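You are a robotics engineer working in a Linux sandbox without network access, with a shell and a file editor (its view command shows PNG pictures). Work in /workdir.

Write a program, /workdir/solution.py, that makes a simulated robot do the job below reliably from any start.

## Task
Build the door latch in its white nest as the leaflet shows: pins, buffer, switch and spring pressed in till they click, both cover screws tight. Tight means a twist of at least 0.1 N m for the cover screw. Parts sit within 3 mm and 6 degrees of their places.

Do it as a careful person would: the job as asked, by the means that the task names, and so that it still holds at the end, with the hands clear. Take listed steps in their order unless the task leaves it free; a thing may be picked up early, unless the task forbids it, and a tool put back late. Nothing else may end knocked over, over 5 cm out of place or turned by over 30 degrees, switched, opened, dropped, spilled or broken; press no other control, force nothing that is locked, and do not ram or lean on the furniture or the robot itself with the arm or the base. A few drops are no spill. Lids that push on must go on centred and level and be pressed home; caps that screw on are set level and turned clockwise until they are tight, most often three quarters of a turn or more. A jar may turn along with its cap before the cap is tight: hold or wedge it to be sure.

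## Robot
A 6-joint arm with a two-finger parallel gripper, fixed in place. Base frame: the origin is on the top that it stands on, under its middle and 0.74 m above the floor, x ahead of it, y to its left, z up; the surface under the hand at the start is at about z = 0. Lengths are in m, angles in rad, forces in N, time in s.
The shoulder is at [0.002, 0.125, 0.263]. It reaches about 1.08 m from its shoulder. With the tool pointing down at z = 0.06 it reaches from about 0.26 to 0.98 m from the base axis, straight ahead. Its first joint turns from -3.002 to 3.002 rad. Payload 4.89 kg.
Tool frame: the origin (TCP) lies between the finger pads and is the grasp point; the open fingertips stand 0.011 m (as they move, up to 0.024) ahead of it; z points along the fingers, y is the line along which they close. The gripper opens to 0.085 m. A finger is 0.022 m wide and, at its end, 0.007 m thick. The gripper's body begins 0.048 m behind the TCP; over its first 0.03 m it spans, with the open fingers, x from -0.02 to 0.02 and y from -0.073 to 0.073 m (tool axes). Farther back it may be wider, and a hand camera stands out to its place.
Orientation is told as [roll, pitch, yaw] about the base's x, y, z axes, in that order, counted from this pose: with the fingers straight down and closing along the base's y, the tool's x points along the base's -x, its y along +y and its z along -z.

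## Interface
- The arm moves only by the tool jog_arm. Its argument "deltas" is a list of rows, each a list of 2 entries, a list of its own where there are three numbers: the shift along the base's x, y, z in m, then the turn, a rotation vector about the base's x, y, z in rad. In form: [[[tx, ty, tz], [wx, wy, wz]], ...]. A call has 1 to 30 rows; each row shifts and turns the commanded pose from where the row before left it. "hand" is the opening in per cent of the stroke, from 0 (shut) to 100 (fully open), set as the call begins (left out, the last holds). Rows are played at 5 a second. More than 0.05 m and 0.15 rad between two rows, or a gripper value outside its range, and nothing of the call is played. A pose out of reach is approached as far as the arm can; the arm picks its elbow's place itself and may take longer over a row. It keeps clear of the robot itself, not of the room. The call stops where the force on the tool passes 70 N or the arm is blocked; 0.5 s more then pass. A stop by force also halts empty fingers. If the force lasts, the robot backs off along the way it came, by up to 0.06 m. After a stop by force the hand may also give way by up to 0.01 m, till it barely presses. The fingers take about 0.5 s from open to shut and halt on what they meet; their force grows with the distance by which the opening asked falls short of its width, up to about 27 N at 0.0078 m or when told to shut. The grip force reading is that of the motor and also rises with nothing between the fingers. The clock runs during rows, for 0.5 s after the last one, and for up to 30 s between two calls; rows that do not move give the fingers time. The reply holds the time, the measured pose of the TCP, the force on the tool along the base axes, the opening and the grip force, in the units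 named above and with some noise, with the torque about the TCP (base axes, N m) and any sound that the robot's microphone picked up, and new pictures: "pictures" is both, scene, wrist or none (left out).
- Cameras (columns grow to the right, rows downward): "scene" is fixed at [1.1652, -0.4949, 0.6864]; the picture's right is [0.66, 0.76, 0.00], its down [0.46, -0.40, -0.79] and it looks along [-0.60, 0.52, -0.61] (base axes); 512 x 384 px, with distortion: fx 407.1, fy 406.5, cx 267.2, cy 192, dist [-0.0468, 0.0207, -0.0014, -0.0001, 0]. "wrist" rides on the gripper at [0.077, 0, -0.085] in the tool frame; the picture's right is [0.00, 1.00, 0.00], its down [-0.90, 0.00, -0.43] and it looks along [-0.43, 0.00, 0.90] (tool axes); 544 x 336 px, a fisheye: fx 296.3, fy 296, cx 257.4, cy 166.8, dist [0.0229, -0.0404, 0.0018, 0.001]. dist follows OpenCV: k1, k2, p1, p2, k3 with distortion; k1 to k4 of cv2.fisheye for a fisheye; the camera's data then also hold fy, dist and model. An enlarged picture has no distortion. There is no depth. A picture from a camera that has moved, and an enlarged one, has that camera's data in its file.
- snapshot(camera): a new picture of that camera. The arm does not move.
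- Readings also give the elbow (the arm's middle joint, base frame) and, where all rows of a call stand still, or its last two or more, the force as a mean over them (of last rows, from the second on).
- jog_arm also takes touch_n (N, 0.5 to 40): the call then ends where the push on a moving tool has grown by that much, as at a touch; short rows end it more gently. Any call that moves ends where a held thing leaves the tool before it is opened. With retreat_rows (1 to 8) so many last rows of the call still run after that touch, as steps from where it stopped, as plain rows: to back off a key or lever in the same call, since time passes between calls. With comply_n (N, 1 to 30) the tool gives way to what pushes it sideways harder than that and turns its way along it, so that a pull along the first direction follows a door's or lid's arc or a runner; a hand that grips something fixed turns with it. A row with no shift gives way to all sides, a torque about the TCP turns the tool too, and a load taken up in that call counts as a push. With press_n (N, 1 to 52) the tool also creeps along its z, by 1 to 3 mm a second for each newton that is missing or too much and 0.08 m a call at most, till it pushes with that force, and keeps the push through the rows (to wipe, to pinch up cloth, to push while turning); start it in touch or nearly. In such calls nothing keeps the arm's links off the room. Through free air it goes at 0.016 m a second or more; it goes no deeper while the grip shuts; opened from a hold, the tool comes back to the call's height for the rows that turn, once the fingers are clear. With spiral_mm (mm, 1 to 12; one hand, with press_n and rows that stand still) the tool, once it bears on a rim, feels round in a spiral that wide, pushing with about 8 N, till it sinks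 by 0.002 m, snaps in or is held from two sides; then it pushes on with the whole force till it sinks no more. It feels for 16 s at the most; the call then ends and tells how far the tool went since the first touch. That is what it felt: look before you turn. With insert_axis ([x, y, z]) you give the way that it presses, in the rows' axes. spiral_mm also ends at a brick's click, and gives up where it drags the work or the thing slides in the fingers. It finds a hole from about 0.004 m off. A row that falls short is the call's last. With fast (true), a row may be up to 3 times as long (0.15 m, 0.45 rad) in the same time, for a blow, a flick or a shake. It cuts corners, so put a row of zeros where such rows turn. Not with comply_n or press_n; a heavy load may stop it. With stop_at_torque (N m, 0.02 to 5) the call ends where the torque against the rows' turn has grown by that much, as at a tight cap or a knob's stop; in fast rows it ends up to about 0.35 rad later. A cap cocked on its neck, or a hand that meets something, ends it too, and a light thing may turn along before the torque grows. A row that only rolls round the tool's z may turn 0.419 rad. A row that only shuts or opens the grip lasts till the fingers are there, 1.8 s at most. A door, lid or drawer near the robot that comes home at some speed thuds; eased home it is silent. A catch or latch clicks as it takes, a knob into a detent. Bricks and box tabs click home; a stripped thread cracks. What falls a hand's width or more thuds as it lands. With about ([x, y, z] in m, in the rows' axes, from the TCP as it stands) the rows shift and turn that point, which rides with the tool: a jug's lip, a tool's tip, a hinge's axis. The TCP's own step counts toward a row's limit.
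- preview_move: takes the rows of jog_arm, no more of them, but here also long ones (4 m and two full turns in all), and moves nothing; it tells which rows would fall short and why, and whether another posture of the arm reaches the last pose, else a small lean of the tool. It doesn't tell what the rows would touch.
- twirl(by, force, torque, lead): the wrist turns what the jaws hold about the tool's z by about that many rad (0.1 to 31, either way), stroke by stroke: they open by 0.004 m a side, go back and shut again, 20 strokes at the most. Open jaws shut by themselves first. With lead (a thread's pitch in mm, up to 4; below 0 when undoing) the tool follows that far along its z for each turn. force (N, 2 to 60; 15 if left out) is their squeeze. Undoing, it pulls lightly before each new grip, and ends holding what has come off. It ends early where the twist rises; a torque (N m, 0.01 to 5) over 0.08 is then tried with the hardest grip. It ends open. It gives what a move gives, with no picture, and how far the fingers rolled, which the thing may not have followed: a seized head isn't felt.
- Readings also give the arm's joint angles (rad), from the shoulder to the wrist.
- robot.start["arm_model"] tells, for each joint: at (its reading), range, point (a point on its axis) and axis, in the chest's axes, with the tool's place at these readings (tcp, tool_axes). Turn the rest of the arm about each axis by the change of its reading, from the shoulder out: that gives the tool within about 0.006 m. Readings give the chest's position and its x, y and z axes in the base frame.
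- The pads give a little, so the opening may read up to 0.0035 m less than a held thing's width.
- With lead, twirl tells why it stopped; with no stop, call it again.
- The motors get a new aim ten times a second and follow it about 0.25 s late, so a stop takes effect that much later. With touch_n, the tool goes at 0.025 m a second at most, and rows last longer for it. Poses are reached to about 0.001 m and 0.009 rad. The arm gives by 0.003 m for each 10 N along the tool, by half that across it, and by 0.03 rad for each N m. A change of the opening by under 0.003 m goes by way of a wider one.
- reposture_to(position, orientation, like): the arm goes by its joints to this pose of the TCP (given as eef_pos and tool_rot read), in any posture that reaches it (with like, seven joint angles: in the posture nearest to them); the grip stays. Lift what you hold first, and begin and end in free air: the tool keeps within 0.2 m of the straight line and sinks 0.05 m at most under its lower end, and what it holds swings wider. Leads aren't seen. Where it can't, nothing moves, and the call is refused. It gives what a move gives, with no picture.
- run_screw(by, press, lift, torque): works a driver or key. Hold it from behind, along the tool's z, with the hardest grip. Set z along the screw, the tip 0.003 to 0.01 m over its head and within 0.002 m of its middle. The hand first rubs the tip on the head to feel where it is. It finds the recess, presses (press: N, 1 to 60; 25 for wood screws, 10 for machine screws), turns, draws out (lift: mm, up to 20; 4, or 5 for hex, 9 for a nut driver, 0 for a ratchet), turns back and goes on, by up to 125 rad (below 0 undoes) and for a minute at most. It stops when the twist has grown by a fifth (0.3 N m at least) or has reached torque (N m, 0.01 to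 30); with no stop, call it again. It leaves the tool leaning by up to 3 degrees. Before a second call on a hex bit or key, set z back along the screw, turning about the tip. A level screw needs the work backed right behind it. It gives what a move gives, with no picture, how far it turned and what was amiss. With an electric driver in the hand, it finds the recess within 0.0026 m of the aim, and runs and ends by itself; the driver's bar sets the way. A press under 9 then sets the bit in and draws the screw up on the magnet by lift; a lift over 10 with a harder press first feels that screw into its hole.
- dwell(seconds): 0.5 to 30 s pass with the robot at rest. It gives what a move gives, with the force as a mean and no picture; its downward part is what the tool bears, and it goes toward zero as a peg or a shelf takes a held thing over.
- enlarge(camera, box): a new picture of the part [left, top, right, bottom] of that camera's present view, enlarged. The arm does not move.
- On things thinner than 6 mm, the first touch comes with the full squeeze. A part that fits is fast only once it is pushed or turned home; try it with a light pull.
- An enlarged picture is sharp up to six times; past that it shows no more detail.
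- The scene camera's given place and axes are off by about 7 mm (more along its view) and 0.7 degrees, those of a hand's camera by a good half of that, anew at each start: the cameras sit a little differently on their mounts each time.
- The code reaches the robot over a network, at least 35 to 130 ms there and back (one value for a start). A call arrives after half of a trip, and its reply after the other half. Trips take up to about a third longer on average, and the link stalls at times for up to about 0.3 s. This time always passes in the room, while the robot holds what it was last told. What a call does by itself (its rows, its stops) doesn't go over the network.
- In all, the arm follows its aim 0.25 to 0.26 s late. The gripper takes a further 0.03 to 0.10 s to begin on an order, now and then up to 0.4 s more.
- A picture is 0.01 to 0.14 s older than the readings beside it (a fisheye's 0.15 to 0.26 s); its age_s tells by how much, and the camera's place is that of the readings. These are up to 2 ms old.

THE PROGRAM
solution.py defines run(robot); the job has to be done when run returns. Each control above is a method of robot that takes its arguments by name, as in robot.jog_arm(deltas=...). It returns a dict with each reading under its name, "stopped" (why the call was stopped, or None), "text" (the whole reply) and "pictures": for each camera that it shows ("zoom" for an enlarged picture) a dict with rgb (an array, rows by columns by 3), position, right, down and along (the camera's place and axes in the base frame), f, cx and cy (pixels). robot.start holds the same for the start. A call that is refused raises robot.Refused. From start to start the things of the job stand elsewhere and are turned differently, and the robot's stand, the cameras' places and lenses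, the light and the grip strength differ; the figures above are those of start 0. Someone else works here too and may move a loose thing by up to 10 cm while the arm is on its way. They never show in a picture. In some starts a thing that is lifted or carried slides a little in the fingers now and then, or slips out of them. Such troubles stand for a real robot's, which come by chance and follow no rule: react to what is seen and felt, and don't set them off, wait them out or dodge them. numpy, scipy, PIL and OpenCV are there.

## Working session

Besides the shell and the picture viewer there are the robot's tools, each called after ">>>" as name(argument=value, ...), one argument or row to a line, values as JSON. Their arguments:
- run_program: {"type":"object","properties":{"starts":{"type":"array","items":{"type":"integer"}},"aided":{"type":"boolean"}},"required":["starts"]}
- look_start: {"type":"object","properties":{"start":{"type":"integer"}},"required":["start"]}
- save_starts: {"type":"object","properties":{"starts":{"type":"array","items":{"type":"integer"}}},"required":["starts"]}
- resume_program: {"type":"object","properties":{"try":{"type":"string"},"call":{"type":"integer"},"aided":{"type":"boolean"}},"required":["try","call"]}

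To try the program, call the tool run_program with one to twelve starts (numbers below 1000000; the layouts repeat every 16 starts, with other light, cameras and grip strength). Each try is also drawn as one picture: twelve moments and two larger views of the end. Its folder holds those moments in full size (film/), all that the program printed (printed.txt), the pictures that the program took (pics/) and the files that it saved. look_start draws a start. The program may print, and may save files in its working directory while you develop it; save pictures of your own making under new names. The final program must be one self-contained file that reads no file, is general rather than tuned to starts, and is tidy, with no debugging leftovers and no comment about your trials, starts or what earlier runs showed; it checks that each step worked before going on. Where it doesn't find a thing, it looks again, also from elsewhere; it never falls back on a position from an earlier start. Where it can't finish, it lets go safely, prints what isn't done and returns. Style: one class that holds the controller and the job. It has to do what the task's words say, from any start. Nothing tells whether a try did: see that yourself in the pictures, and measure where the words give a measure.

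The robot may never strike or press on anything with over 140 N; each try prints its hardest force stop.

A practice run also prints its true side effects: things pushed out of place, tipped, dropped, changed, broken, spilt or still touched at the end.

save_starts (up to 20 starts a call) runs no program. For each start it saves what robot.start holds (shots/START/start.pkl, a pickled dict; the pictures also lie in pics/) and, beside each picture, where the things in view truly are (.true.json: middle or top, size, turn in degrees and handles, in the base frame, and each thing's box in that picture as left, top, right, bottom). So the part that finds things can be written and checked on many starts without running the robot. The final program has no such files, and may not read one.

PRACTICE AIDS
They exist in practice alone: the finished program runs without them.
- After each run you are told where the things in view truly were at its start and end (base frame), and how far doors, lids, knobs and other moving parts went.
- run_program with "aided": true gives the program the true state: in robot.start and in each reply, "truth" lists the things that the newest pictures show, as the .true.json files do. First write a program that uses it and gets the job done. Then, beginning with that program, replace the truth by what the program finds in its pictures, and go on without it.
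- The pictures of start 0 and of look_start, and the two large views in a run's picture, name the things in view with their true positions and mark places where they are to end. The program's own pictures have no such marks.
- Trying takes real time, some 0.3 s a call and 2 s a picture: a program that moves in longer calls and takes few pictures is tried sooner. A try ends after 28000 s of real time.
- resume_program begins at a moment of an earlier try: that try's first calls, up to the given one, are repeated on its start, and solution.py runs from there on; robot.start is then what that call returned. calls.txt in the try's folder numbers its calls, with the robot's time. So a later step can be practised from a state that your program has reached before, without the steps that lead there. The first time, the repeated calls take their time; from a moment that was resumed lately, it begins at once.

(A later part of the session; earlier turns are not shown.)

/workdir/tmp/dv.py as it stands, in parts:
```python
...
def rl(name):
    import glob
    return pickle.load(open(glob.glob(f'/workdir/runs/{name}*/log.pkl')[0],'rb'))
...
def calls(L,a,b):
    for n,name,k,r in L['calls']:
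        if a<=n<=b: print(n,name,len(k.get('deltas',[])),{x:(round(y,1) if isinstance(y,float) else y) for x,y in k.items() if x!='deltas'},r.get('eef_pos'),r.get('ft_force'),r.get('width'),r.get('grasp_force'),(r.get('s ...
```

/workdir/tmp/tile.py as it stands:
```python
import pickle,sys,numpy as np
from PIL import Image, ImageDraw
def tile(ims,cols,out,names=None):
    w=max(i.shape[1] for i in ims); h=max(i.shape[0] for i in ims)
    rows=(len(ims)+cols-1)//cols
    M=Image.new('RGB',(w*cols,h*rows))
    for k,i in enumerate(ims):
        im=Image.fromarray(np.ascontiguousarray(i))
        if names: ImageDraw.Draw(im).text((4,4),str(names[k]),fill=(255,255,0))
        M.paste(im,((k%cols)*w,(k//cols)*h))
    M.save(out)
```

```bash
cd /workdir; cut -c1-250 runs/034_start12/trace.txt | sed -n '/^\[296/,/^\[347/p;' | head -5; awk -F'[][ ]' '$2>=300 && $2<=347' runs/034_start12/trace.txt | cut -c1-330; echo ......; awk -F'[][ ]' '$2>=409 && $2<=418' runs/034_start12/trace.txt | cut -c1-330; echo ....;  awk -F'[][ ]' '$2>441' runs/034_start12/trace.txt | cut -c1-260
```

```text
[300 575s] pick True 11.0 
[300 575s] free_turn 548.13 298.17 40.07 /-0.0 -0.0 179.9; 4.71 
[302 581s] look_at_hold -0.11 0.13 0.03 /0.6 -1.5 0.0; 0.44 
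[307 588s]     jog_arm {'touch_n': 3.5} | stopped in row 4: the force on the tool changed by as much as was asked; the commanded pose now lies on the row's line, as far along as the tool got F [0.0, -0.5, 0.4] w 0.011
[308 594s]     jog_arm {'press_n': 7, 'insert_axis': [0, 0, -1], 'spiral_mm': 3} | the tool went since the first touch: [-0.0002, -0.0019, -0.0035] / stopped in row 3: it sank and bears again, or is held from two sides; the commanded pose is now the measured one F [0.6, 2.0, 0.6] w 0.0104
[308 594s] lower True -0.32 0.63 -0.52 /-0.7 0.3 0.1; [0.6 2.  0.6] False 
[311 604s] start_thread False 547.99 297.61 40.36 /-0.0 0.7 -90.0; [ 0.2  1.2 -4.5] 
[312 606s]     jog_arm {} | stopped in row 6: the held thing left the tool; the commanded pose is now the measured one F [0.3, -0.3, -0.4] w 0.0001
[313 612s] lose screw 756.88 313.71 20.05 /0.2 -0.0 44.1; 0.1 
[313 612s] set_down None 
[313 612s] set_in False 
[321 634s] find screw 942.49 256.32 -0.00 /0.0 0.0 0.1; 0.6 cpu4
[321 634s] plan screw 24 (1.9, '0.00 0.00 33.70 /0.0 180.0 0.0;', 20) 
[329 647s] close_on True 10.8 11 -0.26 -0.32 -0.31 /0.1 0.1 -0.1; 
[330 649s] pick True 10.8 
[330 649s] free_turn 548.13 298.17 40.07 /-0.0 -0.0 179.9; 4.71 
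[332 656s] look_at_hold -0.74 0.21 -0.00 /0.4 -0.9 -0.0; 0.77 
[337 662s]     jog_arm {'touch_n': 3.5} | stopped in row 2: the force on the tool changed by as much as was asked; the commanded pose now lies on the row's line, as far along as the tool got F [0.5, 0.2, 0.4] w 0.0108
[338 679s]     jog_arm {'press_n': 7, 'insert_axis': [0, 0, -1], 'spiral_mm': 3} | the tool went since the first touch: [0.0025, 0.0004, -0.0031] F [-0.2, -0.4, 5.7] w 0.0103
[341 683s] look_at_hold -4.55 0.08 -3.69 /-0.5 -17.2 -0.1; 6.21 
[341 683s] lower False 4.75 -0.63 25.64 /0.5 -17.1 -0.1; [-0.1  0.6 -1. ] False 
[343 691s]     jog_arm {} | out of reach, approached as far as the arm can: row 26 (row 26: joint 3 at its end (1 is at the shoulder); short by 0.029 m and 0.0 rad) F [0.3, -0.4, 0.0] w 0.0103
[343 691s] travel failed 947.28 256.09 50.37 /0.1 -161.9 0.2;
[344 692s]     jog_arm {'touch_n': 3} | stopped in row 4: the force on the tool changed by as much as was asked; the commanded pose now lies on the row's line, as far along as the tool got F [-0.1, 0.1, 0.1] w 0.0103
[346 696s] set_down None 
[346 696s] set_in False 
......
[409 872s] look_at_hold -0.69 0.44 0.77 /-1.3 -2.4 0.4; 1.17 
[417 882s]     jog_arm {'touch_n': 3.5} | stopped in row 2: the force on the tool changed by as much as was asked; the commanded pose now lies on the row's line, as far along as the tool got F [0.6, 0.6, 0.9] w 0.0105
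[418 887s]     jog_arm {'press_n': 7, 'insert_axis': [0, 0, -1], 'spiral_mm': 3} | the tool went since the first touch: [0.0, -0.0049, -0.0035] / stopped in row 3: the held thing left the tool; the commanded pose is now the measured one F [0.1, -0.8, 0.8] w 0.0001
[418 887s] lose screw 548.67 293.16 43.44 /0.4 0.3 30.0; 0.1 
[418 887s] lower False None [ 0.1 -0.8  0.8] False 
[418 887s] set_in False 
....
[445 952s] find screw 385.19 386.64 2.65 /-96.1 -25.9 -120.8; 0.61 cpu2
[445 952s] plan screw 24 (10.7, '-14.77 0.00 31.69 /0.0 160.0 0.0;', 20) 
[455 971s] close_on True 10.8 11 -0.42 -0.27 -0.33 /0.3 -0.2 0.2; 
[456 973s] pick True 10.8 
[456 973s] free_turn 548.13 298.17 40.07 /-0.0 -0.0 29.9; 2.36 
[458 976s] look_at_hold -0.55 0.41 0.21 /-0.5 -3.9 0.1; 0.74 
[463 984s]     jog_arm {'touch_n': 3.5} | stopped in row 4: the force on the tool changed by as much as was asked; the commanded pose now lies on the row's line, as far along as the tool got F [1.6, 1.6, -1.5] w 0.0108
[464 989s]     jog_arm {'press_n': 7, 'insert_axis': [0, 0, -1], 'spiral_mm': 3} | the tool went since the first touch: [0.0001, 0.0006, -0.0002] / stopped in row 3: it sank and bears again, or is held from two sides; the commanded pose is now the measured one
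[464 989s] lower True -0.49 -0.02 1.22 /-0.7 0.5 -0.2; [ 0.4 -1.   0.3] False 
[466 995s]     jog_arm {'touch_n': 6} | stopped in row 4: the force on the tool changed by as much as was asked; the commanded pose now lies on the row's line, as far along as the tool got F [1.4, -1.7, -0.4] w 0.0108
[466 995s] start_thread True 547.67 297.82 41.28 /-0.3 0.5 -105.3; [ 1.4 -1.7 -0.4] 
[472 1005s]     jog_arm {'touch_n': 4} | stopped in row 8: the force on the tool changed by as much as was asked; the commanded pose now lies on the row's line, as far along as the tool got F [0.1, 0.3, 1.0] w 0.0002
[474 1009s] press_home -1.13 False 
[475 1009s] inspect True 0.00 0.00 0.00 /0.0 0.0 0.0; {'centre': [0.548, 0.298, 0.047], 'yaw': -104.0, 'tilt': 0, 'foot_top_z': [0.039, 0.055]} 
[475 1009s] set_in True 
[475 1009s] install DONE screw real 1145 cpu 202 cpu80
[491 1042s] search screw 0 screw:0.53(t77) cpu37
[495 1081s] find screw 510.10 359.10 2.63 /-10.1 -76.5 -12.6; 0.63 cpu39
[495 1081s] plan screw 24 (11.1, '-14.77 0.00 31.69 /0.0 160.0 0.0;', 20) 
[502 1095s] close_on True 10.7 11 -0.10 0.61 0.49 /-0.2 0.4 -0.0; 
[503 1096s] pick True 10.7 
[503 1096s] free_turn 652.13 298.07 40.07 /0.0 -0.0 -75.1; 0.79 
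[506 1105s] look_at_hold -0.40 0.37 0.14 /-0.2 -2.6 0.1; 0.58 
[508 1108s]     jog_arm {'touch_n': 3.5} | stopped in row 6: the force on the tool changed by as much as was asked; the commanded pose now lies on the row's line, as far along as the tool got F [0.2, -0.8, -0.3] w 0.0107
[508 1108s] lower True -0.94 -0.33 -0.25 /0.1 -0.1 -0.1; [ 0.2 -0.8 -0.3] False 
[511 1112s] inspect True 0.00 0.00 0.00 /0.0 0.0 0.0; {'centre': [0.652, 0.298, 0.048], 'yaw': 118.0, 'tilt': 0, 'foot_top_z': [0.04, 0.056]} 
[511 1112s] set_in True 
[511 1112s] install DONE screw real 1273 cpu 243 cpu41
[515 1120s] find_block 798.69 404.55 6.00 /-0.0 -0.0 173.3; {'centre': [0.799, 0.404, 0.055]} 
[520 1131s] close_on True 42.0 42 -0.82 0.86 -0.43 /0.1 -0.0 -0.2; 
[522 1135s] take_driver None 
[522 1135s] free_turn 548.13 298.17 50.07 /0.0 0.0 -15.0; 4.71 
[524 1141s] look_at_hold -0.57 -0.58 -0.06 /0.3 -0.1 -0.0; 0.82 
[526 1145s]     jog_arm {'touch_n': 3} | stopped in row 7: the force on the tool changed by as much as was asked; the commanded pose now lies on the row's line, as far along as the tool got F [-0.7, 0.7, -2.5] w 0.042
[529 1148s] look_at_hold -0.08 -0.06 -0.06 /0.0 -0.0 0.0; 0.12 
[529 1148s] gauge_tip 0.17 -0.64 192.47 /-179.7 -0.0 -0.2; 
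[532 1154s] stroke False 547.11 297.67 51.53 /-0.2 0.5 -14.8; -> 547.40 297.08 50.93 /-0.5 0.0 75.0; 4.71 -0.03 [ 1.1 -0.9  0.3] 
[536 1164s] stroke False 547.09 297.77 50.83 /-0.2 0.0 -14.8; -> 547.62 297.75 50.04 /-0.3 -0.5 75.0; 4.71 -0.039 [ 0.3 -0.5  2.8] 
[540 1187s]     jog_arm {'press_n': 8, 'insert_axis': [0, 0, -1], 'spiral_mm': 3} | the tool went since the first touch: [-0.0042, -0.0027, -0.0031] F [-0.5, -0.4, 3.3] w 0.042
[541 1190s] stroke False 550.53 298.77 49.95 /1.0 -1.7 -15.7; -> 548.25 296.59 49.33 /2.0 0.5 75.1; 4.71 -0.007 [-2.6 -1.2  3.4] 
[551 1220s]     jog_arm {'press_n': 8, 'insert_axis': [0, 0, -1], 'spiral_mm': 3} | the tool went since the first touch: [0.0008, -0.0006, -0.0021] F [-1.9, -1.7, 6.4] w 0.042
[552 1222s] free_turn 548.13 298.17 50.07 /0.0 0.0 -15.0; 4.71 
[554 1224s] look_at_hold 1.96 1.73 -0.04 /-0.7 0.7 0.9; 2.62 
[556 1228s]     jog_arm {'touch_n': 3} | stopped in row 6: the force on the tool changed by as much as was asked; the commanded pose now lies on the row's line, as far along as the tool got F [0.1, -0.2, -2.7] w 0.042
[559 1230s] look_at_hold 2.58 0.42 -0.05 /-0.2 0.8 0.9; 2.62 
[559 1230s] gauge_tip 4.72 1.50 192.87 /179.4 2.9 -2.0; 
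[563 1238s] stroke False 546.12 299.52 50.29 /-0.2 0.9 -14.9; -> 548.45 298.58 49.39 /-1.1 -0.0 75.2; 4.71 0.001 [ 0.4 -1.2  4.3] 
[568 1249s] stroke False 548.53 297.95 49.67 /0.1 -0.1 -14.7; -> 548.21 298.82 48.77 /0.2 -0.2 75.4; 4.71 0.008 [-1.8  0.9  3.7] 
[571 1258s] stroke False 548.80 298.17 48.87 /-0.0 -0.1 -15.2; -> 548.39 298.49 48.37 /0.0 -0.3 74.8; 4.72 -0.0 [-0.1  0.4  4. ] 
[574 1266s]     jog_arm {'fast': True, 'stop_at_torque': 0.1} | stopped in row 14: the torque grew by the amount asked; the commanded pose is now the measured one F [0.4, 0.2, -2.4] w 0.042
[577 1270s] stroke True 548.35 298.13 48.17 /-0.1 0.1 -14.9; -> 547.81 298.54 46.67 /0.2 0.1 108.5; 4.13 0.279 [-1.5 -0.4  8.3] 
[578 1272s] drive None cpu2
[578 1272s] free_turn 652.13 298.07 50.07 /0.0 0.0 -15.0; 4.71 
[581 1280s] look_at_hold -1.30 -0.17 -0.03 /0.1 -0.5 -0.9; 1.33 
[584 1285s]     jog_arm {'touch_n': 3} | stopped in row 7: the force on the tool changed by as much as was asked; the commanded pose now lies on the row's line, as far along as the tool got F [0.7, -0.7, -2.4] w 0.042
[587 1288s] look_at_hold -0.01 0.29 -0.07 /-0.0 0.0 -0.7; 0.56 
[587 1288s] gauge_tip 3.40 1.62 192.93 /179.5 0.4 -1.3; 
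[590 1307s]     jog_arm {'press_n': 8, 'insert_axis': [0, 0, -1], 'spiral_mm': 3} | the tool went since the first touch: [-0.005, -0.0015, -0.0023] F [0.1, -0.8, 3.0] w 0.042
[591 1311s] stroke False 655.69 296.28 53.52 /0.0 -2.4 -15.9; -> 652.75 296.29 52.70 /2.2 -0.9 74.9; 4.71 0.006 [-2.   0.7  0.9] 
[595 1321s] stroke False 650.93 297.35 52.54 /-0.2 0.3 -15.0; -> 652.63 296.66 51.64 /-0.5 0.1 75.2; 4.71 0.021 [ 0.  -1.3  5.1] 
[598 1329s] stroke False 651.15 297.58 51.94 /-0.3 0.4 -15.2; -> 652.49 296.93 51.14 /-0.3 -0.1 74.7; 4.72 0.02 [ 1.3 -0.3  6.6] 
[602 1339s] stroke False 651.57 297.31 51.14 /-0.3 0.2 -14.7; -> 652.40 297.26 50.34 /-0.2 -0.2 75.2; 4.71 0.001 [ 0.4 -0.7  3.2] 
[607 1350s] stroke False 651.75 297.41 50.54 /-0.0 0.1 -14.8; -> 652.48 296.93 49.64 /0.2 -0.0 75.1; 4.71 -0.0 [-0.4 -0.4  3.9] 
[611 1360s] stroke False 652.13 297.46 47.64 /-0.0 0.1 -14.7; -> 652.67 297.26 46.04 /-0.3 -0.3 75.0; 4.71 0.032 [ 0.9 -1.  -3.3] 
[615 1368s] free_turn 652.13 298.07 50.07 /0.0 0.0 -15.0; 4.71 
[617 1370s] look_at_hold -3.46 -0.18 -1.20 /0.1 -1.3 -0.2; 3.67 
[626 1382s]     jog_arm {'touch_n': 3} | stopped in row 8: the force on the tool changed by as much as was asked; the commanded pose now lies on the row's line, as far along as the tool got F [-0.7, -0.8, -2.6] w 0.042
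[629 1385s] look_at_hold 1.81 -0.07 0.02 /0.0 0.6 0.1; 1.81 
[629 1385s] gauge_tip 1.76 1.36 190.35 /179.7 0.2 -0.2; 
[632 1404s]     jog_arm {'press_n': 8, 'insert_axis': [0, 0, -1], 'spiral_mm': 3} | the tool went since the first touch: [-0.0008, 0.0016, -0.0001] F [0.2, -1.4, 6.4] w 0.042
[633 1406s] free_turn 652.13 298.07 50.07 /0.0 0.0 -15.0; 4.71 
[635 1408s] look_at_hold -1.12 -0.11 -0.03 /0.0 -0.3 -0.1; 1.12 
[637 1412s]     jog_arm {'touch_n': 3} | stopped in row 8: the force on the tool changed by as much as was asked; the commanded pose now lies on the row's line, as far along as the tool got F [-1.2, 0.2, -2.6] w 0.042
[640 1415s] look_at_hold -0.06 -0.01 -0.07 /0.0 -0.0 0.0; 0.1 
[640 1415s] gauge_tip 0.58 1.24 190.45 /179.7 0.0 0.3; 
[644 1435s]     jog_arm {'press_n': 8, 'insert_axis': [0, 0, -1], 'spiral_mm': 3} | the tool went since the first touch: [-0.0003, 0.0019, -0.0001] F [0.4, -1.7, 5.2] w 0.042
[645 1437s] free_turn 652.13 298.07 50.07 /0.0 0.0 -15.0; 4.71 
[647 1439s] look_at_hold -1.91 0.07 -0.08 /-0.0 -0.6 -0.1; 1.92 
[649 1443s]     jog_arm {'touch_n': 3} | stopped in row 7: the force on the tool changed by as much as was asked; the commanded pose now lies on the row's line, as far along as the tool got F [-0.4, -0.3, -3.1] w 0.042
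[652 1446s] look_at_hold -0.05 -0.10 -0.06 /0.0 -0.0 -0.0; 0.13 
[652 1446s] gauge_tip -1.38 1.21 190.36 /179.7 -0.1 1.4; 
[655 1465s]     jog_arm {'press_n': 8, 'insert_axis': [0, 0, -1], 'spiral_mm': 3} | the tool went since the first touch: [-0.0007, 0.0022, 0.0] F [-1.1, -2.3, 5.3] w 0.042
[656 1466s] drive UNFINISHED a screw could not be tightened
[661 1477s] find_block 799.12 404.17 6.00 /-0.0 -0.0 173.3; {'centre': [0.733, 0.447, 0.17]} 
[663 1480s] look_at_hold -0.50 -0.12 -0.06 /0.0 -0.2 -0.1; 0.52 
[666 1487s]     jog_arm {'touch_n': 5} | stopped in row 16: the force on the tool changed by as much as was asked; the commanded pose now lies on the row's line, as far along as the tool got F [0.0, -0.7, -2.5] w 0.042
[669 1492s] return_driver None 
[671 1494s] END real 1866 cpu 249
```

```bash
cd /workdir; cat > tmp/tr.sh <<'EOF'
#!/bin/bash
# tr.sh run from to [width]
awk -F'[][ ]' -v a=$2 -v b=$3 '$2>=a && $2<=b' /workdir/runs/$1*/trace.txt | sed -e 's/the force on the tool changed by as much as was asked; the commanded pose now lies on the row.s line, as far along as the tool got/TOUCH/' -e 's/; the commanded pose is now the measured one//' -e "s/, 'insert_axis': \[0, 0, -1\]//" -e 's/the tool went since the first touch/went/' -e 's/it sank and bears again, or is held from two sides/SANK/' -e 's/stopped in row/row/' -e 's/    jog_arm//' -e "s/'//g" | cut -c1-${4:-200}
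EOF
chmod +x tmp/tr.sh; tmp/tr.sh 034_start3 125 999; echo; tmp/tr.sh 034_start0 178 999 | head -60
```

```text
[129 301s] find pin 485.64 451.57 -0.01 /-0.0 -0.0 1.3; 0.76 cpu6
[129 301s] plan pin 24 (0.2, 0.00 0.00 33.20 /0.0 180.0 0.0;, 19) 
[137 316s] close_on True 10.1 10 -0.14 0.12 0.49 /-0.4 -0.2 0.1; 
[138 318s] pick True 10.1 
[140 320s] look_at_hold 0.05 0.45 0.03 /-0.4 -0.2 0.0; 0.46 
[144 326s]  {touch_n: 3.5} | heard: snap / row 5: TOUCH F [0.0, 0.4, -2.0] w 0.0101
[144 326s] lower True -0.43 -0.01 -0.00 /-0.0 -0.1 -0.1; [ 0.   0.4 -2. ] True 
[147 329s] inspect True 0.00 0.00 0.00 /0.0 0.0 0.0; {centre: [0.528, 0.28, 0.035], yaw: 118.0, tilt: 0, foot_top_z: [0.02, 0.05]} 
[147 329s] set_in True 
[147 329s] install DONE pin real 390 cpu 98 cpu7
[151 337s] find buffer 582.61 399.14 -0.01 /-0.0 -0.0 1.0; 0.88 cpu2
[151 337s] plan buffer 24 (0.7, 0.00 0.00 30.67 /0.0 180.0 0.0;, 24) 
[158 351s] close_on True 14.8 15 0.22 -0.52 0.05 /0.3 -0.1 -0.1; 
[159 353s] pick True 14.8 
[161 357s] look_at_hold -0.21 0.18 0.04 /0.0 -0.2 0.0; 0.28 
[164 361s]  {touch_n: 3.5} | heard: snap / row 5: TOUCH F [-0.4, -0.1, 0.4] w 0.0148
[164 361s] lower True 0.15 0.09 -0.62 /-0.3 -0.4 0.0; [-0.4 -0.1  0.4] True 
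[167 365s] inspect True 0.00 0.00 0.00 /0.0 0.0 0.0; {centre: [0.5, 0.287, 0.029], yaw: 30.0, tilt: 0, foot_top_z: [0.02, 0.038]} 
[167 365s] set_in True 
[167 365s] install DONE buffer real 417 cpu 102 cpu3
[171 374s] find switch 518.18 378.24 -0.04 /0.0 -0.0 -59.8; 0.79 cpu5
[171 374s] plan switch 1 (4.3, 3.54 -3.50 37.70 /-0.0 -150.0 -0.0;, 25.5) 
[179 394s] close_on True 16.9 16.5 -0.23 0.29 -0.39 /-0.0 -0.1 0.3; 
[180 396s] pick True 16.9 
[181 398s]  {} | row 10: the held thing left the tool F [-0.3, 0.5, -0.3] w 0.0003
[181 398s] travel failed 476.16 289.57 77.89 /-0.0 -150.0 -0.0;
[181 398s] lower False 12.58 21.42 41.87 /-0.2 -2.7 -14.3; [-0.3  0.5 -0.3] False 
[181 398s] lose switch 484.83 314.48 62.13 /-0.2 -2.7 -14.4; 0.3 
[181 398s] set_in False 
[189 426s] find switch 505.76 350.56 1.14 /30.5 -26.2 -57.5; 0.84 cpu17
[189 426s] plan switch 1 None 
[189 426s] plan switch 12 None 
[189 426s] plan switch 12 None 
[189 426s] plan switch 12 None 
[189 426s] plan switch 12 None 
[189 426s] plan switch 12 None 
[189 426s] plan switch 12 None 
[189 426s] plan switch 12 None 
[189 426s] plan switch 12 None 
[189 426s] plan switch 12 None 
[189 426s] plan switch 12 None 
[189 426s] plan switch 12 None 
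[189 426s] plan switch 12 None 
[189 426s] plan switch 12 None 
[189 426s] plan switch 12 None 
[189 426s] plan switch 12 None 
[189 426s] plan switch 12 None 
[189 426s] restage UNFINISHED the switch cannot be gripped where it lies
[189 426s] install UNFINISHED the switch cannot be gripped where it lies
[191 446s] END real 491 cpu 136

[179 386s] inspect True 0.00 0.00 0.00 /0.0 -0.0 0.6; {centre: [0.643, 0.106, 0.028], yaw: 1.0, tilt: 0, foot_top_z: [0.02, 0.036]} 
[179 386s] set_in True 
[179 386s] install DONE spring real 439 cpu 114 cpu13
[181 390s] find claw 379.44 130.70 -0.02 /0.0 0.0 -114.1; 0.89 
[181 390s] plan claw 1 (1.5, 0.00 0.00 34.59 /46.6 173.9 0.0;, 27) 
[187 403s] close_on True 17.4 18 0.15 0.41 0.07 /0.1 -0.0 0.1; 
[188 405s] pick True 17.4 
[190 409s] look_at_hold 0.00 0.16 -0.04 /0.4 0.4 0.1; 0.43 
[192 413s]  {touch_n: 3.5} | row 7: TOUCH F [-0.9, 0.7, -1.1] w 0.0174
[193 420s]  {press_n: 7, spiral_mm: 3} | went: [-0.0007, 0.0, -0.0001] / row 3: SANK F [1.0, 0.3, 0.0] w 0.0174
[193 420s] lower True -0.51 0.38 -0.22 /0.1 -0.8 -0.0; [1.  0.3 0. ] False 
[196 423s] inspect True 0.00 0.00 0.00 /0.0 -0.0 4.2; {centre: [0.587, 0.112, 0.034], yaw: 1.0, tilt: 1, foot_top_z: [0.026, 0.043]} 
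[196 423s] lose claw 573.96 112.04 26.06 /-0.0 -0.0 4.2; 21.9 
[196 423s] set_in False 
[198 426s] find claw 574.69 112.48 24.00 /-0.0 0.0 1.7; 0.83 cpu10
[198 426s] plan claw 1 (1.5, 0.00 0.00 34.59 /127.3 127.3 0.0;, 27) 
[202 443s]  {touch_n: 4} | row 8: TOUCH F [-0.5, -0.7, 0.7] w 0.0272
[202 443s] close_on False 27.2 18 -0.37 0.40 -1.10 /0.1 0.0 -0.1; 
[203 445s] pick False 27.2 
[205 449s] find claw 574.45 112.40 24.00 /-0.0 0.0 1.6; 0.84 cpu11
[205 449s] plan claw 1 (1.5, 0.00 0.00 34.59 /127.3 127.3 0.0;, 27) 
[209 467s]  {touch_n: 4} | row 8: TOUCH F [-0.5, -0.4, 0.9] w 0.0272
[209 467s] close_on False 27.2 18 0.08 -1.01 -1.00 /-0.2 0.2 -0.2; 
[210 469s] pick False 27.2 
[212 473s] find claw 574.51 112.32 24.01 /-0.0 0.0 1.6; 0.84 cpu10
[212 473s] plan claw 1 (1.8, 0.00 0.00 34.59 /103.2 147.4 0.0;, 27) 
[216 490s]  {touch_n: 4} | row 8: TOUCH F [0.0, 0.5, -0.5] w 0.0272
[216 490s] close_on False 27.2 18 0.66 -0.33 -1.10 /0.1 -0.1 0.1; 
[217 491s] pick False 27.2 
[219 495s] find claw 574.26 112.47 24.00 /-0.0 0.0 1.7; 0.82 cpu10
[219 495s] plan claw 1 (1.8, 0.00 0.00 34.59 /103.2 147.4 0.0;, 27) 
[223 512s]  {touch_n: 4} | row 8: TOUCH F [-0.6, 0.3, 0.5] w 0.0272
[223 512s] close_on False 27.2 18 0.33 -0.04 -1.09 /-0.0 0.0 -0.0; 
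[224 514s] pick False 27.2 
[226 517s] find claw 574.49 112.47 24.01 /-0.0 0.0 1.7; 0.83 cpu11
[226 517s] plan claw 1 (1.8, 0.00 0.00 34.59 /76.1 163.1 0.0;, 27) 
[230 534s]  {touch_n: 4} | row 8: TOUCH F [0.7, 0.4, 1.4] w 0.0272
[230 534s] close_on False 27.2 18 0.05 -0.65 -1.29 /-0.0 0.0 -0.1; 
[231 536s] pick False 27.2 
[233 539s] find claw 574.70 112.38 24.01 /-0.0 0.0 1.7; 0.83 cpu10
[233 539s] plan claw 1 (1.4, 0.00 0.00 34.59 /103.2 -147.4 -0.0;, 27) 
[237 556s]  {touch_n: 4} | row 8: TOUCH F [-1.0, -0.5, 1.0] w 0.0272
[237 556s] close_on False 27.2 18 0.32 -0.21 -1.08 /0.0 0.2 -0.1; 
[238 558s] pick False 27.2 
[240 562s] find claw 574.54 112.48 24.01 /-0.0 0.0 1.8; 0.84 cpu10
[240 562s] plan claw 1 (1.4, 0.00 0.00 34.59 /103.2 -147.4 -0.0;, 27) 
[244 579s]  {touch_n: 4} | row 8: TOUCH F [-0.2, 0.0, 0.7] w 0.0272
[244 579s] close_on False 27.2 18 -0.46 0.58 -1.08 /-0.0 -0.2 -0.1; 
[245 581s] pick False 27.2 
[247 584s] find claw 574.40 112.46 24.01 /-0.0 0.0 1.8; 0.83 cpu8
[247 584s] plan claw 1 (1.4, 0.00 0.00 34.59 /103.2 -147.4 -0.0;, 27) 
[251 600s]  {touch_n: 4} | row 8: TOUCH F [0.4, 0.4, 0.7] w 0.0272
[251 600s] close_on False 27.2 18 0.03 0.50 -0.88 /0.3 -0.2 0.2; 
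[252 602s] pick False 27.2 
[254 606s] find claw 574.58 112.36 24.02 /-0.0 0.0 1.7; 0.82 cpu10
[254 606s] plan claw 1 (1.5, 0.00 0.00 34.59 /127.3 -127.3 -0.0;, 27) 
[258 624s]  {touch_n: 4} | row 8: TOUCH F [-1.1, 0.3, 0.2] w 0.0272
[258 624s] close_on False 27.2 18 -0.57 0.07 -0.98 /0.0 -0.0 0.1; 
[259 625s] pick False 27.2 
[259 625s] install UNFINISHED the claw would not go in
```

```bash
cd /workdir; tmp/tr.sh 034_start6 195 999; python3 - <<'EOF'
import sys; sys.path.insert(0,'tmp')
from dv import *
L=rl('034_start12'); calls(L,308,312); calls(L,464,467); calls(L,533,541)
EOF
```

```text
[195 412s] close_on True 4.8 5 -0.27 0.55 0.02 /-0.0 0.0 0.3; 
[196 413s] pick True 4.8 
[198 418s] look_at_hold -0.01 0.19 0.18 /-0.6 -0.7 0.1; 0.42 
[203 425s]  {touch_n: 3.5} | row 8: TOUCH F [0.0, 0.0, -0.7] w 0.0048
[204 432s]  {press_n: 7, spiral_mm: 3} | went: [0.0, 0.0006, -0.0007] / row 3: SANK F [-0.9, -1.3, 0.5] w 0.0048
[204 432s] lower True -0.55 0.29 7.40 /-0.8 0.1 -0.3; [-0.9 -1.3  0.5] False 
[210 441s]  {touch_n: 4} | row 5: TOUCH F [-0.1, 0.4, 0.8] w 0.0129
[212 445s] press_home 7.6 False 
[215 449s]  {touch_n: 4} | row 5: TOUCH F [-0.3, 0.6, 1.3] w 0.0126
[217 453s] press_home 7.4 False 
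[220 459s] inspect True 0.00 0.00 0.00 /0.0 -0.0 -4.8; {centre: [0.572, 0.214, 0.042], yaw: -6.0, tilt: 4, foot_top_z: [0.031, 0.052]} 
[220 459s] lose pawl 577.88 230.17 26.06 /0.0 -0.0 -5.8; 12.7 
[220 459s] set_in False cpu2
[224 468s] search pawl 0 cover:0.73 lever:0.88 pin:0.52 screw:0.59(t131) cpu4
[240 502s] search pawl 1 cover:0.79 lever:0.81 pin:0.50 pin:0.50 screw:0.32(t77) screw:0.35(t77) cpu62
[258 564s] travel failed 142.08 202.74 355.27 /22.5 -167.6 2.2;
[270 589s] search pawl 2 cover:0.81 lever:0.82 pin:0.52 screw:0.50 screw:0.33 screw:0.34(t131) screw:0.32 screw:1.00(t77) cpu38
[270 589s] find UNFINISHED no pawl was found
[270 589s] install UNFINISHED no pawl was found
[272 621s] END real 701 cpu 214
308 jog_arm 3 {'hand': 0.0, 'press_n': 7, 'insert_axis': [0, 0, -1], 'spiral_mm': 3} [0.5475, 0.2976, 0.0715] [0.6, 2.0, 0.6] 0.0104 24.4 stopped in row 3: it sank and bears agai 
309 jog_arm 30 {'hand': 0.0, 'press_n': 3, 'insert_axis': [0, 0, -1]} [0.5481, 0.2975, 0.0706] [-1.6, 4.3, -0.5] 0.0104 24.5  
310 jog_arm 5 {'hand': 0.0, 'press_n': 3, 'insert_axis': [0, 0, -1]} [0.548, 0.2973, 0.0705] [-0.6, 4.5, 2.5] 0.0104 24.6  
311 jog_arm 7 {'hand': 0.0, 'touch_n': 6} [0.5478, 0.2966, 0.0723] [0.2, 1.2, -4.5] 0.0104 24.8  
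312 jog_arm 6 {'hand': 0.0} [0.5491, 0.2962, 0.1149] [0.3, -0.3, -0.4] 0.0001 22.7 stopped in row 6: the held thing left th 
464 jog_arm 3 {'hand': 0.0, 'press_n': 7, 'insert_axis': [0, 0, -1], 'spiral_mm': 3} [0.5367, 0.2919, 0.0745] [0.4, -1.0, 0.3] 0.0108 25.5 stopped in row 3: it sank and bears agai 
465 jog_arm 19 {'hand': 0.0, 'press_n': 3, 'insert_axis': [0, 0, -1]} [0.5513, 0.31, 0.0744] [0.8, -0.3, 3.1] 0.0108 25.6  
466 jog_arm 7 {'hand': 0.0, 'touch_n': 6} [0.5512, 0.3101, 0.0744] [1.4, -1.7, -0.4] 0.0108 25.0 stopped in row 4: the force on the tool  
467 jog_arm 3 {'hand': 18.2} [0.5507, 0.3109, 0.0744] [0.3, -0.7, -0.3] 0.0153 0.0  
533 jog_arm 15 {'hand': 0.0, 'fast': True} [0.5493, 0.2987, 0.2492] [0.5, -0.3, -3.0] 0.042 28.0  
534 jog_arm 3 {'hand': 0.0} [0.547, 0.2992, 0.2485] [-0.1, 0.0, -2.8] 0.042 27.8  
535 jog_arm 3 {'hand': 0.0, 'press_n': 8, 'insert_axis': [0, 0, -1]} [0.5467, 0.2992, 0.2433] [-1.5, -0.4, 3.0] 0.042 27.9  
536 jog_arm 16 {'hand': 0.0, 'fast': True, 'stop_at_torque': 0.1} [0.5453, 0.297, 0.2425] [0.3, -0.5, 2.8] 0.042 27.6  
537 jog_arm 15 {'hand': 0.0, 'fast': True} [0.548, 0.2999, 0.2484] [0.3, -0.4, -2.7] 0.042 28.0  
538 jog_arm 3 {'hand': 0.0} [0.5478, 0.2992, 0.247] [-1.0, 0.3, -3.6] 0.042 27.9  
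539 jog_arm 3 {'hand': 0.0, 'press_n': 8, 'insert_axis': [0, 0, -1]} [0.5481, 0.2994, 0.2454] [-0.8, -0.5, 5.6] 0.042 27.7  
540 jog_arm 3 {'hand': 0.0, 'press_n': 8, 'insert_axis': [0, 0, -1], 'spiral_mm': 3} [0.5438, 0.2968, 0.2423] [-0.5, -0.4, 3.3] 0.042 27.9  
541 jog_arm 16 {'hand': 0.0, 'fast': True, 'stop_at_torque': 0.1} [0.5525, 0.2921, 0.2417] [-2.6, -1.2, 3.4] 0.042 28.5  
```

```bash
cd /workdir; tmp/tr.sh 034_start3 0 125; grep -h "look_at_hold" runs/034_start{0,6}/trace.txt | cut -c1-80; ls runs/034_start3/pics | tail -8
```

```text
[27 54s] survey 500.22 270.05 0.06 /-0.0 0.0 -0.0; [stand, nest, leaflet, tray, tool] frame:0.89 cover:0.76 claw:0.79 pawl:0.97 lever:0.86 switch:0.74 pin:0.70 screw:0.51 pin:0.60 spring:0.86(t12) buf
[29 89s] find frame 363.55 47.63 -0.01 /-0.0 -0.0 -174.9; 0.92 
[29 89s] plan frame 1 (1.1, 0.00 40.30 32.07 /0.0 180.0 0.0;, 12.4) 
[35 102s] close_on True 3.8 3.4 -0.55 -0.03 0.06 /-0.0 -0.2 -0.3; 
[36 103s] pick True 3.8 
[38 110s] look_at_hold -0.64 0.14 8.52 /-0.6 -0.3 -0.1; 9.31 cpu2
[38 110s] lower False -0.27 -0.92 19.20 /0.4 -0.2 -0.1; [ 0.2 -0.7 -4. ] False cpu2
[40 120s]  {} | row 28: the held thing left the tool F [-0.5, 0.3, 0.0] w 0.0
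[40 120s] travel failed 367.18 6.79 60.07 /-179.2 -7.7 -0.4;
[40 120s] lose frame 363.75 47.08 19.93 /-0.2 0.2 -175.0; 0.0 
[40 120s] set_down None 
[40 120s] set_in False cpu2
[42 126s] find frame 371.76 50.64 -0.00 /-0.0 -0.0 -164.4; 0.83 
[42 126s] plan frame 1 (0.4, 0.00 40.30 32.07 /0.0 180.0 0.0;, 12.4) 
[49 140s] close_on True 4.2 3.4 -0.56 0.11 0.26 /-0.1 0.0 -0.2; 
[50 141s] lose frame 371.87 50.09 36.00 /0.0 -0.2 -164.3; 0.0 
[50 141s] pick False 0.0 
[51 142s]  {} | row 1: the held thing left the tool F [-0.1, -0.3, 0.4] w 0.0
[51 142s] travel failed 398.66 38.37 156.29 /-15.7 -164.8 -2.0;
[53 147s] find frame 371.91 50.23 -0.00 /-0.0 -0.0 -164.3; 0.92 
[53 147s] plan frame 1 (0.4, 0.00 40.30 32.07 /0.0 180.0 0.0;, 12.4) 
[60 160s] close_on True 3.9 3.4 -0.23 -0.19 0.06 /0.1 0.0 0.1; 
[61 162s] pick True 3.9 
[63 168s] look_at_hold -0.58 0.42 5.98 /-1.1 -0.3 -0.0; 7.12 cpu2
[63 168s] lower False 0.10 -0.35 19.37 /0.9 -0.5 -0.0; [-0.4  0.  -4.1] False cpu2
[66 180s]  {touch_n: 3} | row 10: TOUCH F [-0.2, -0.3, -3.3] w 0.0041
[68 183s] set_down None 
[68 183s] set_in False cpu2
[72 193s] search frame 0 cover:0.76 claw:0.91 pawl:0.97 lever:0.86 switch:0.74 screw:0.51 pin:0.60 spring:0.86(t12) buffer:0.88 pin:0.50 frame:0.95 pin:0.78 cpu3
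[74 199s] find frame 373.08 49.96 -0.00 /-0.0 -0.0 -164.3; 0.86 cpu4
[74 199s] plan frame 1 (1.0, 0.00 40.30 32.07 /180.0 -0.0 0.0;, 12.4) 
[82 211s] close_on True 4.0 3.4 0.71 0.53 0.15 /0.3 0.0 0.1; 
[83 213s] pick True 4.0 
[85 219s] look_at_hold -0.11 -0.18 1.47 /0.6 -0.1 0.0; 2.01 cpu2
[93 231s]  {touch_n: 3.5} | row 7: TOUCH F [-0.7, -0.4, -2.8] w 0.004
[93 231s] lower True 0.09 -0.21 -1.05 /0.0 0.1 0.3; [-0.7 -0.4 -2.8] False cpu2
[96 234s] inspect True 0.00 0.00 0.00 /-0.0 0.0 0.2; {centre: [0.5, 0.27, 0.032], yaw: 0.0, tilt: 0, foot_top_z: [0.02, 0.043]} 
[96 234s] set_in True cpu2
[96 234s] install DONE frame real 318 cpu 89 cpu15
[100 246s] find pin 551.59 155.23 -0.01 /0.0 -0.0 -0.9; 0.8 cpu2
[100 246s] plan pin 24 (0.3, 0.00 0.00 33.20 /0.0 180.0 0.0;, 19) 
[109 262s] close_on True 9.8 10 -0.32 -0.69 -0.21 /0.1 0.4 -0.3; 
[110 264s] pick True 9.8 
[112 267s] look_at_hold -0.05 0.51 0.03 /-0.6 -0.8 0.0; 0.52 
[117 274s]  {touch_n: 3.5} | row 3: TOUCH F [0.7, -0.1, -0.6] w 0.0098
[118 276s]  {press_n: 7, spiral_mm: 3} | went: [-0.0007, -0.0002, -0.0029] / heard: snap / row 3: SANK F [0.1, -0.3, 0.2] w 0.0098
[118 276s] lower True -0.44 0.56 -0.00 /0.3 -0.3 0.0; [ 0.1 -0.3  0.2] True 
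[121 279s] inspect True 0.00 0.00 0.00 /0.0 0.0 0.0; {centre: [0.474, 0.262, 0.035], yaw: -6.0, tilt: 0, foot_top_z: [0.02, 0.05]} 
[121 279s] set_in True 
[121 279s] install DONE pin real 352 cpu 92 cpu3
[41 110s] look_at_hold -0.54 0.36 2.02 /-0.4 -0.4 0.2; 2.87 cpu2
[60 152s] look_at_hold 0.14 -0.09 0.02 /0.7 -0.5 -0.1; 0.47 
[81 186s] look_at_hold -0.07 0.02 0.01 /0.2 -0.1 -0.1; 0.14 
[104 226s] look_at_hold -0.34 0.34 0.09 /-0.2 -0.7 -0.1; 0.49 
[126 271s] look_at_hold 0.12 0.28 -0.06 /-0.4 -0.2 -0.6; 0.37 
[174 380s] look_at_hold 0.34 0.26 0.33 /-0.1 2.1 0.9; 0.79 
[190 409s] look_at_hold 0.00 0.16 -0.04 /0.4 0.4 0.1; 0.43 
[49 124s] look_at_hold 0.36 0.41 0.07 /-0.8 -0.1 0.0; 0.93 cpu2
[74 178s] look_at_hold 0.09 -0.17 0.02 /0.5 -1.0 -0.0; 0.6 
[94 216s] look_at_hold -0.03 -0.09 0.02 /0.4 -0.4 -0.1; 0.21 
[113 251s] look_at_hold -0.19 0.22 0.14 /-0.4 -0.9 -0.1; 0.36 
[137 300s] look_at_hold 0.66 0.10 -0.03 /-0.6 -0.1 -0.7; 0.8 
[161 346s] look_at_hold -0.04 0.26 0.17 /-1.0 0.7 0.8; 0.59 
[179 375s] look_at_hold -0.59 0.25 1.44 /-0.7 -1.0 -0.3; 1.88 
[198 418s] look_at_hold -0.01 0.19 0.18 /-0.6 -0.7 0.1; 0.42 
217_zoom.json
217_zoom.png
219_zoom.json
219_zoom.png
221_zoom.json
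221_zoom.png
224_scene.json
224_scene.png
```

```bash
cd /workdir; ls runs; python3 - <<'EOF'
import sys; sys.path.insert(0,'tmp')
from dv import *
L=rl('034_start3'); calls(L,33,41); calls(L,47,51); calls(L,58,66); calls(L,80,93); calls(L,177,181)
EOF
```

```text
002_start1
003_start0
004_start0
005_start0
006_start0
007_start7
008_start0
008_start1
008_start10
008_start13
008_start14
008_start2
008_start3
008_start4
008_start5
008_start6
008_start8
008_start9
009_start0
009_start3
009_start4
009_start6
010_start0
010_start3
011_start0
012_start0
013_start3
014_start3
015_start3
016_start3
017_start3
018_start3
019_start3
020_start3
021_start3
022_start3
023_start3
024_start3
025_start3
026_start3
027_start3
028_start3
029_start3
030_start3
031_start3
032_start3
033_start3
034_start0
034_start12
034_start3
034_start6
33 jog_arm 3 {'hand': 14.6} [0.3675, 0.0076, 0.0604] [-0.4, 0.1, -0.3] 0.012 0.2  
34 jog_arm 8 {'hand': 14.6, 'touch_n': 4} [0.3669, 0.0071, 0.0321] [0.7, 0.1, -0.8] 0.012 0.0  
35 jog_arm 3 {'hand': 0.0} [0.3668, 0.0071, 0.032] [-0.4, 0.8, -0.3] 0.0038 24.4  
36 jog_arm 5 {'hand': 0.0} [0.3667, 0.0072, 0.067] [0.1, 0.3, -3.7] 0.0038 23.7  
37 jog_arm 28 {'hand': 0.0} [0.5001, 0.3095, 0.0796] [0.2, -0.7, -4.0] 0.0038 23.8  
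38 enlarge 0 {'camera': 'wrist', 'box': [6, 39, 302, 335]} None None None None  
39 jog_arm 6 {'hand': 0.0} [0.5008, 0.3113, 0.1196] [-0.8, -0.4, -3.9] 0.0038 24.5  
40 jog_arm 28 {'hand': 0.0} [0.3672, 0.0065, 0.0599] [-0.5, 0.3, 0.0] 0.0 20.6 stopped in row 28: the held thing left t 
41 jog_arm 26 {'hand': 0.0} [0.3905, 0.0353, 0.1566] [0.2, -0.2, -0.7] 0.0 20.1  
47 jog_arm 8 {'hand': 14.6, 'touch_n': 4} [0.3843, 0.0113, 0.0319] [-0.1, 0.5, 1.1] 0.0123 0.0  
48 jog_arm 3 {'hand': 14.6} [0.3827, 0.0113, 0.0319] [-0.3, -0.5, -0.3] 0.0123 0.0  
49 jog_arm 3 {'hand': 0.0} [0.3826, 0.0113, 0.0318] [-0.2, 0.2, 0.2] 0.0042 24.2  
50 jog_arm 5 {'hand': 0.0} [0.3822, 0.0112, 0.0679] [0.7, -0.6, 0.7] 0.0 21.9  
51 jog_arm 25 {'hand': 0.0} [0.3822, 0.0112, 0.0678] [-0.1, -0.3, 0.4] 0.0 22.1 stopped in row 1: the held thing left th 
58 jog_arm 3 {'hand': 14.6} [0.3831, 0.0122, 0.0318] [-0.4, -0.5, -0.2] 0.0115 0.0  
59 jog_arm 3 {'hand': 14.6} [0.3826, 0.0113, 0.0323] [-0.4, 0.4, -0.4] 0.0115 0.0  
60 jog_arm 3 {'hand': 0.0} [0.3827, 0.0112, 0.032] [1.6, -0.2, -0.2] 0.0039 23.6  
61 jog_arm 5 {'hand': 0.0} [0.3826, 0.0115, 0.0687] [1.3, -0.1, -3.7] 0.0039 24.3  
62 jog_arm 26 {'hand': 0.0} [0.4999, 0.3097, 0.0773] [-0.4, 0.0, -4.1] 0.0039 23.4  
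63 enlarge 0 {'camera': 'wrist', 'box': [7, 40, 302, 335]} None None None None  
64 jog_arm 6 {'hand': 0.0} [0.4996, 0.3091, 0.1168] [-0.4, 0.6, -2.9] 0.0039 23.5  
65 jog_arm 26 {'hand': 0.0} [0.3834, 0.0102, 0.0588] [-1.0, 0.7, -3.6] 0.005 25.3  
66 jog_arm 13 {'hand': 0.0, 'touch_n': 3} [0.3845, 0.0105, 0.0405] [-0.2, -0.3, -3.3] 0.0041 24.0 stopped in row 10: the force on the tool 
80 jog_arm 3 {'hand': 14.6} [0.3848, 0.0107, 0.0327] [0.3, 0.1, 1.1] 0.0121 0.0  
81 jog_arm 3 {'hand': 14.6} [0.3837, 0.011, 0.0319] [0.6, -0.7, 0.1] 0.0121 0.0  
82 jog_arm 3 {'hand': 0.0} [0.3835, 0.011, 0.0319] [0.5, -0.5, 0.6] 0.004 23.6  
83 jog_arm 6 {'hand': 0.0} [0.3843, 0.0101, 0.068] [0.5, 0.0, -4.1] 0.004 24.0  
84 jog_arm 26 {'hand': 0.0} [0.5009, 0.3116, 0.0767] [0.7, -0.5, -4.2] 0.004 23.9  
85 enlarge 0 {'camera': 'wrist', 'box': [183, 40, 478, 335]} None None None None  
86 jog_arm 3 {'hand': 0.0} [0.5003, 0.3106, 0.0652] [-0.2, -0.1, -3.1] 0.004 24.0  
87 jog_arm 3 {'hand': 0.0} [0.5011, 0.3097, 0.066] [-0.1, -0.6, -3.2] 0.004 24.3  
88 jog_arm 3 {'hand': 0.0} [0.501, 0.3112, 0.0656] [0.8, 0.3, -3.6] 0.004 23.5  
89 jog_arm 3 {'hand': 0.0} [0.5011, 0.3096, 0.0664] [-0.6, -0.8, -4.0] 0.004 23.8  
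90 jog_arm 3 {'hand': 0.0} [0.502, 0.3104, 0.065] [-0.9, -0.6, -4.4] 0.004 24.1  
91 jog_arm 3 {'hand': 0.0} [0.5003, 0.3104, 0.066] [1.0, 0.5, -3.5] 0.004 23.8  
92 jog_arm 3 {'hand': 0.0} [0.501, 0.311, 0.0657] [0.4, 0.0, -3.4] 0.004 24.3  
93 jog_arm 8 {'hand': 0.0, 'touch_n': 3.5} [0.5009, 0.3103, 0.052] [-0.7, -0.4, -2.8] 0.004 24.3 stopped in row 7: the force on the tool  
177 jog_arm 3 {'hand': 30.0} [0.5175, 0.3732, 0.0379] [1.2, 0.1, -1.0] 0.0254 0.0  
178 jog_arm 3 {'hand': 17.6} [0.5175, 0.3732, 0.0379] [-0.2, 0.4, -0.6] 0.0169 4.9  
179 jog_arm 3 {'hand': 0.0} [0.5175, 0.3732, 0.0379] [0.0, 0.2, 0.3] 0.0169 23.5  
180 jog_arm 5 {'hand': 0.0} [0.5162, 0.3719, 0.0731] [-0.3, -0.2, 0.1] 0.0169 23.7  
181 jog_arm 14 {'hand': 0.0} [0.486, 0.3105, 0.1002] [-0.3, 0.5, -0.3] 0.0003 22.0 stopped in row 10: the held thing left t 
```

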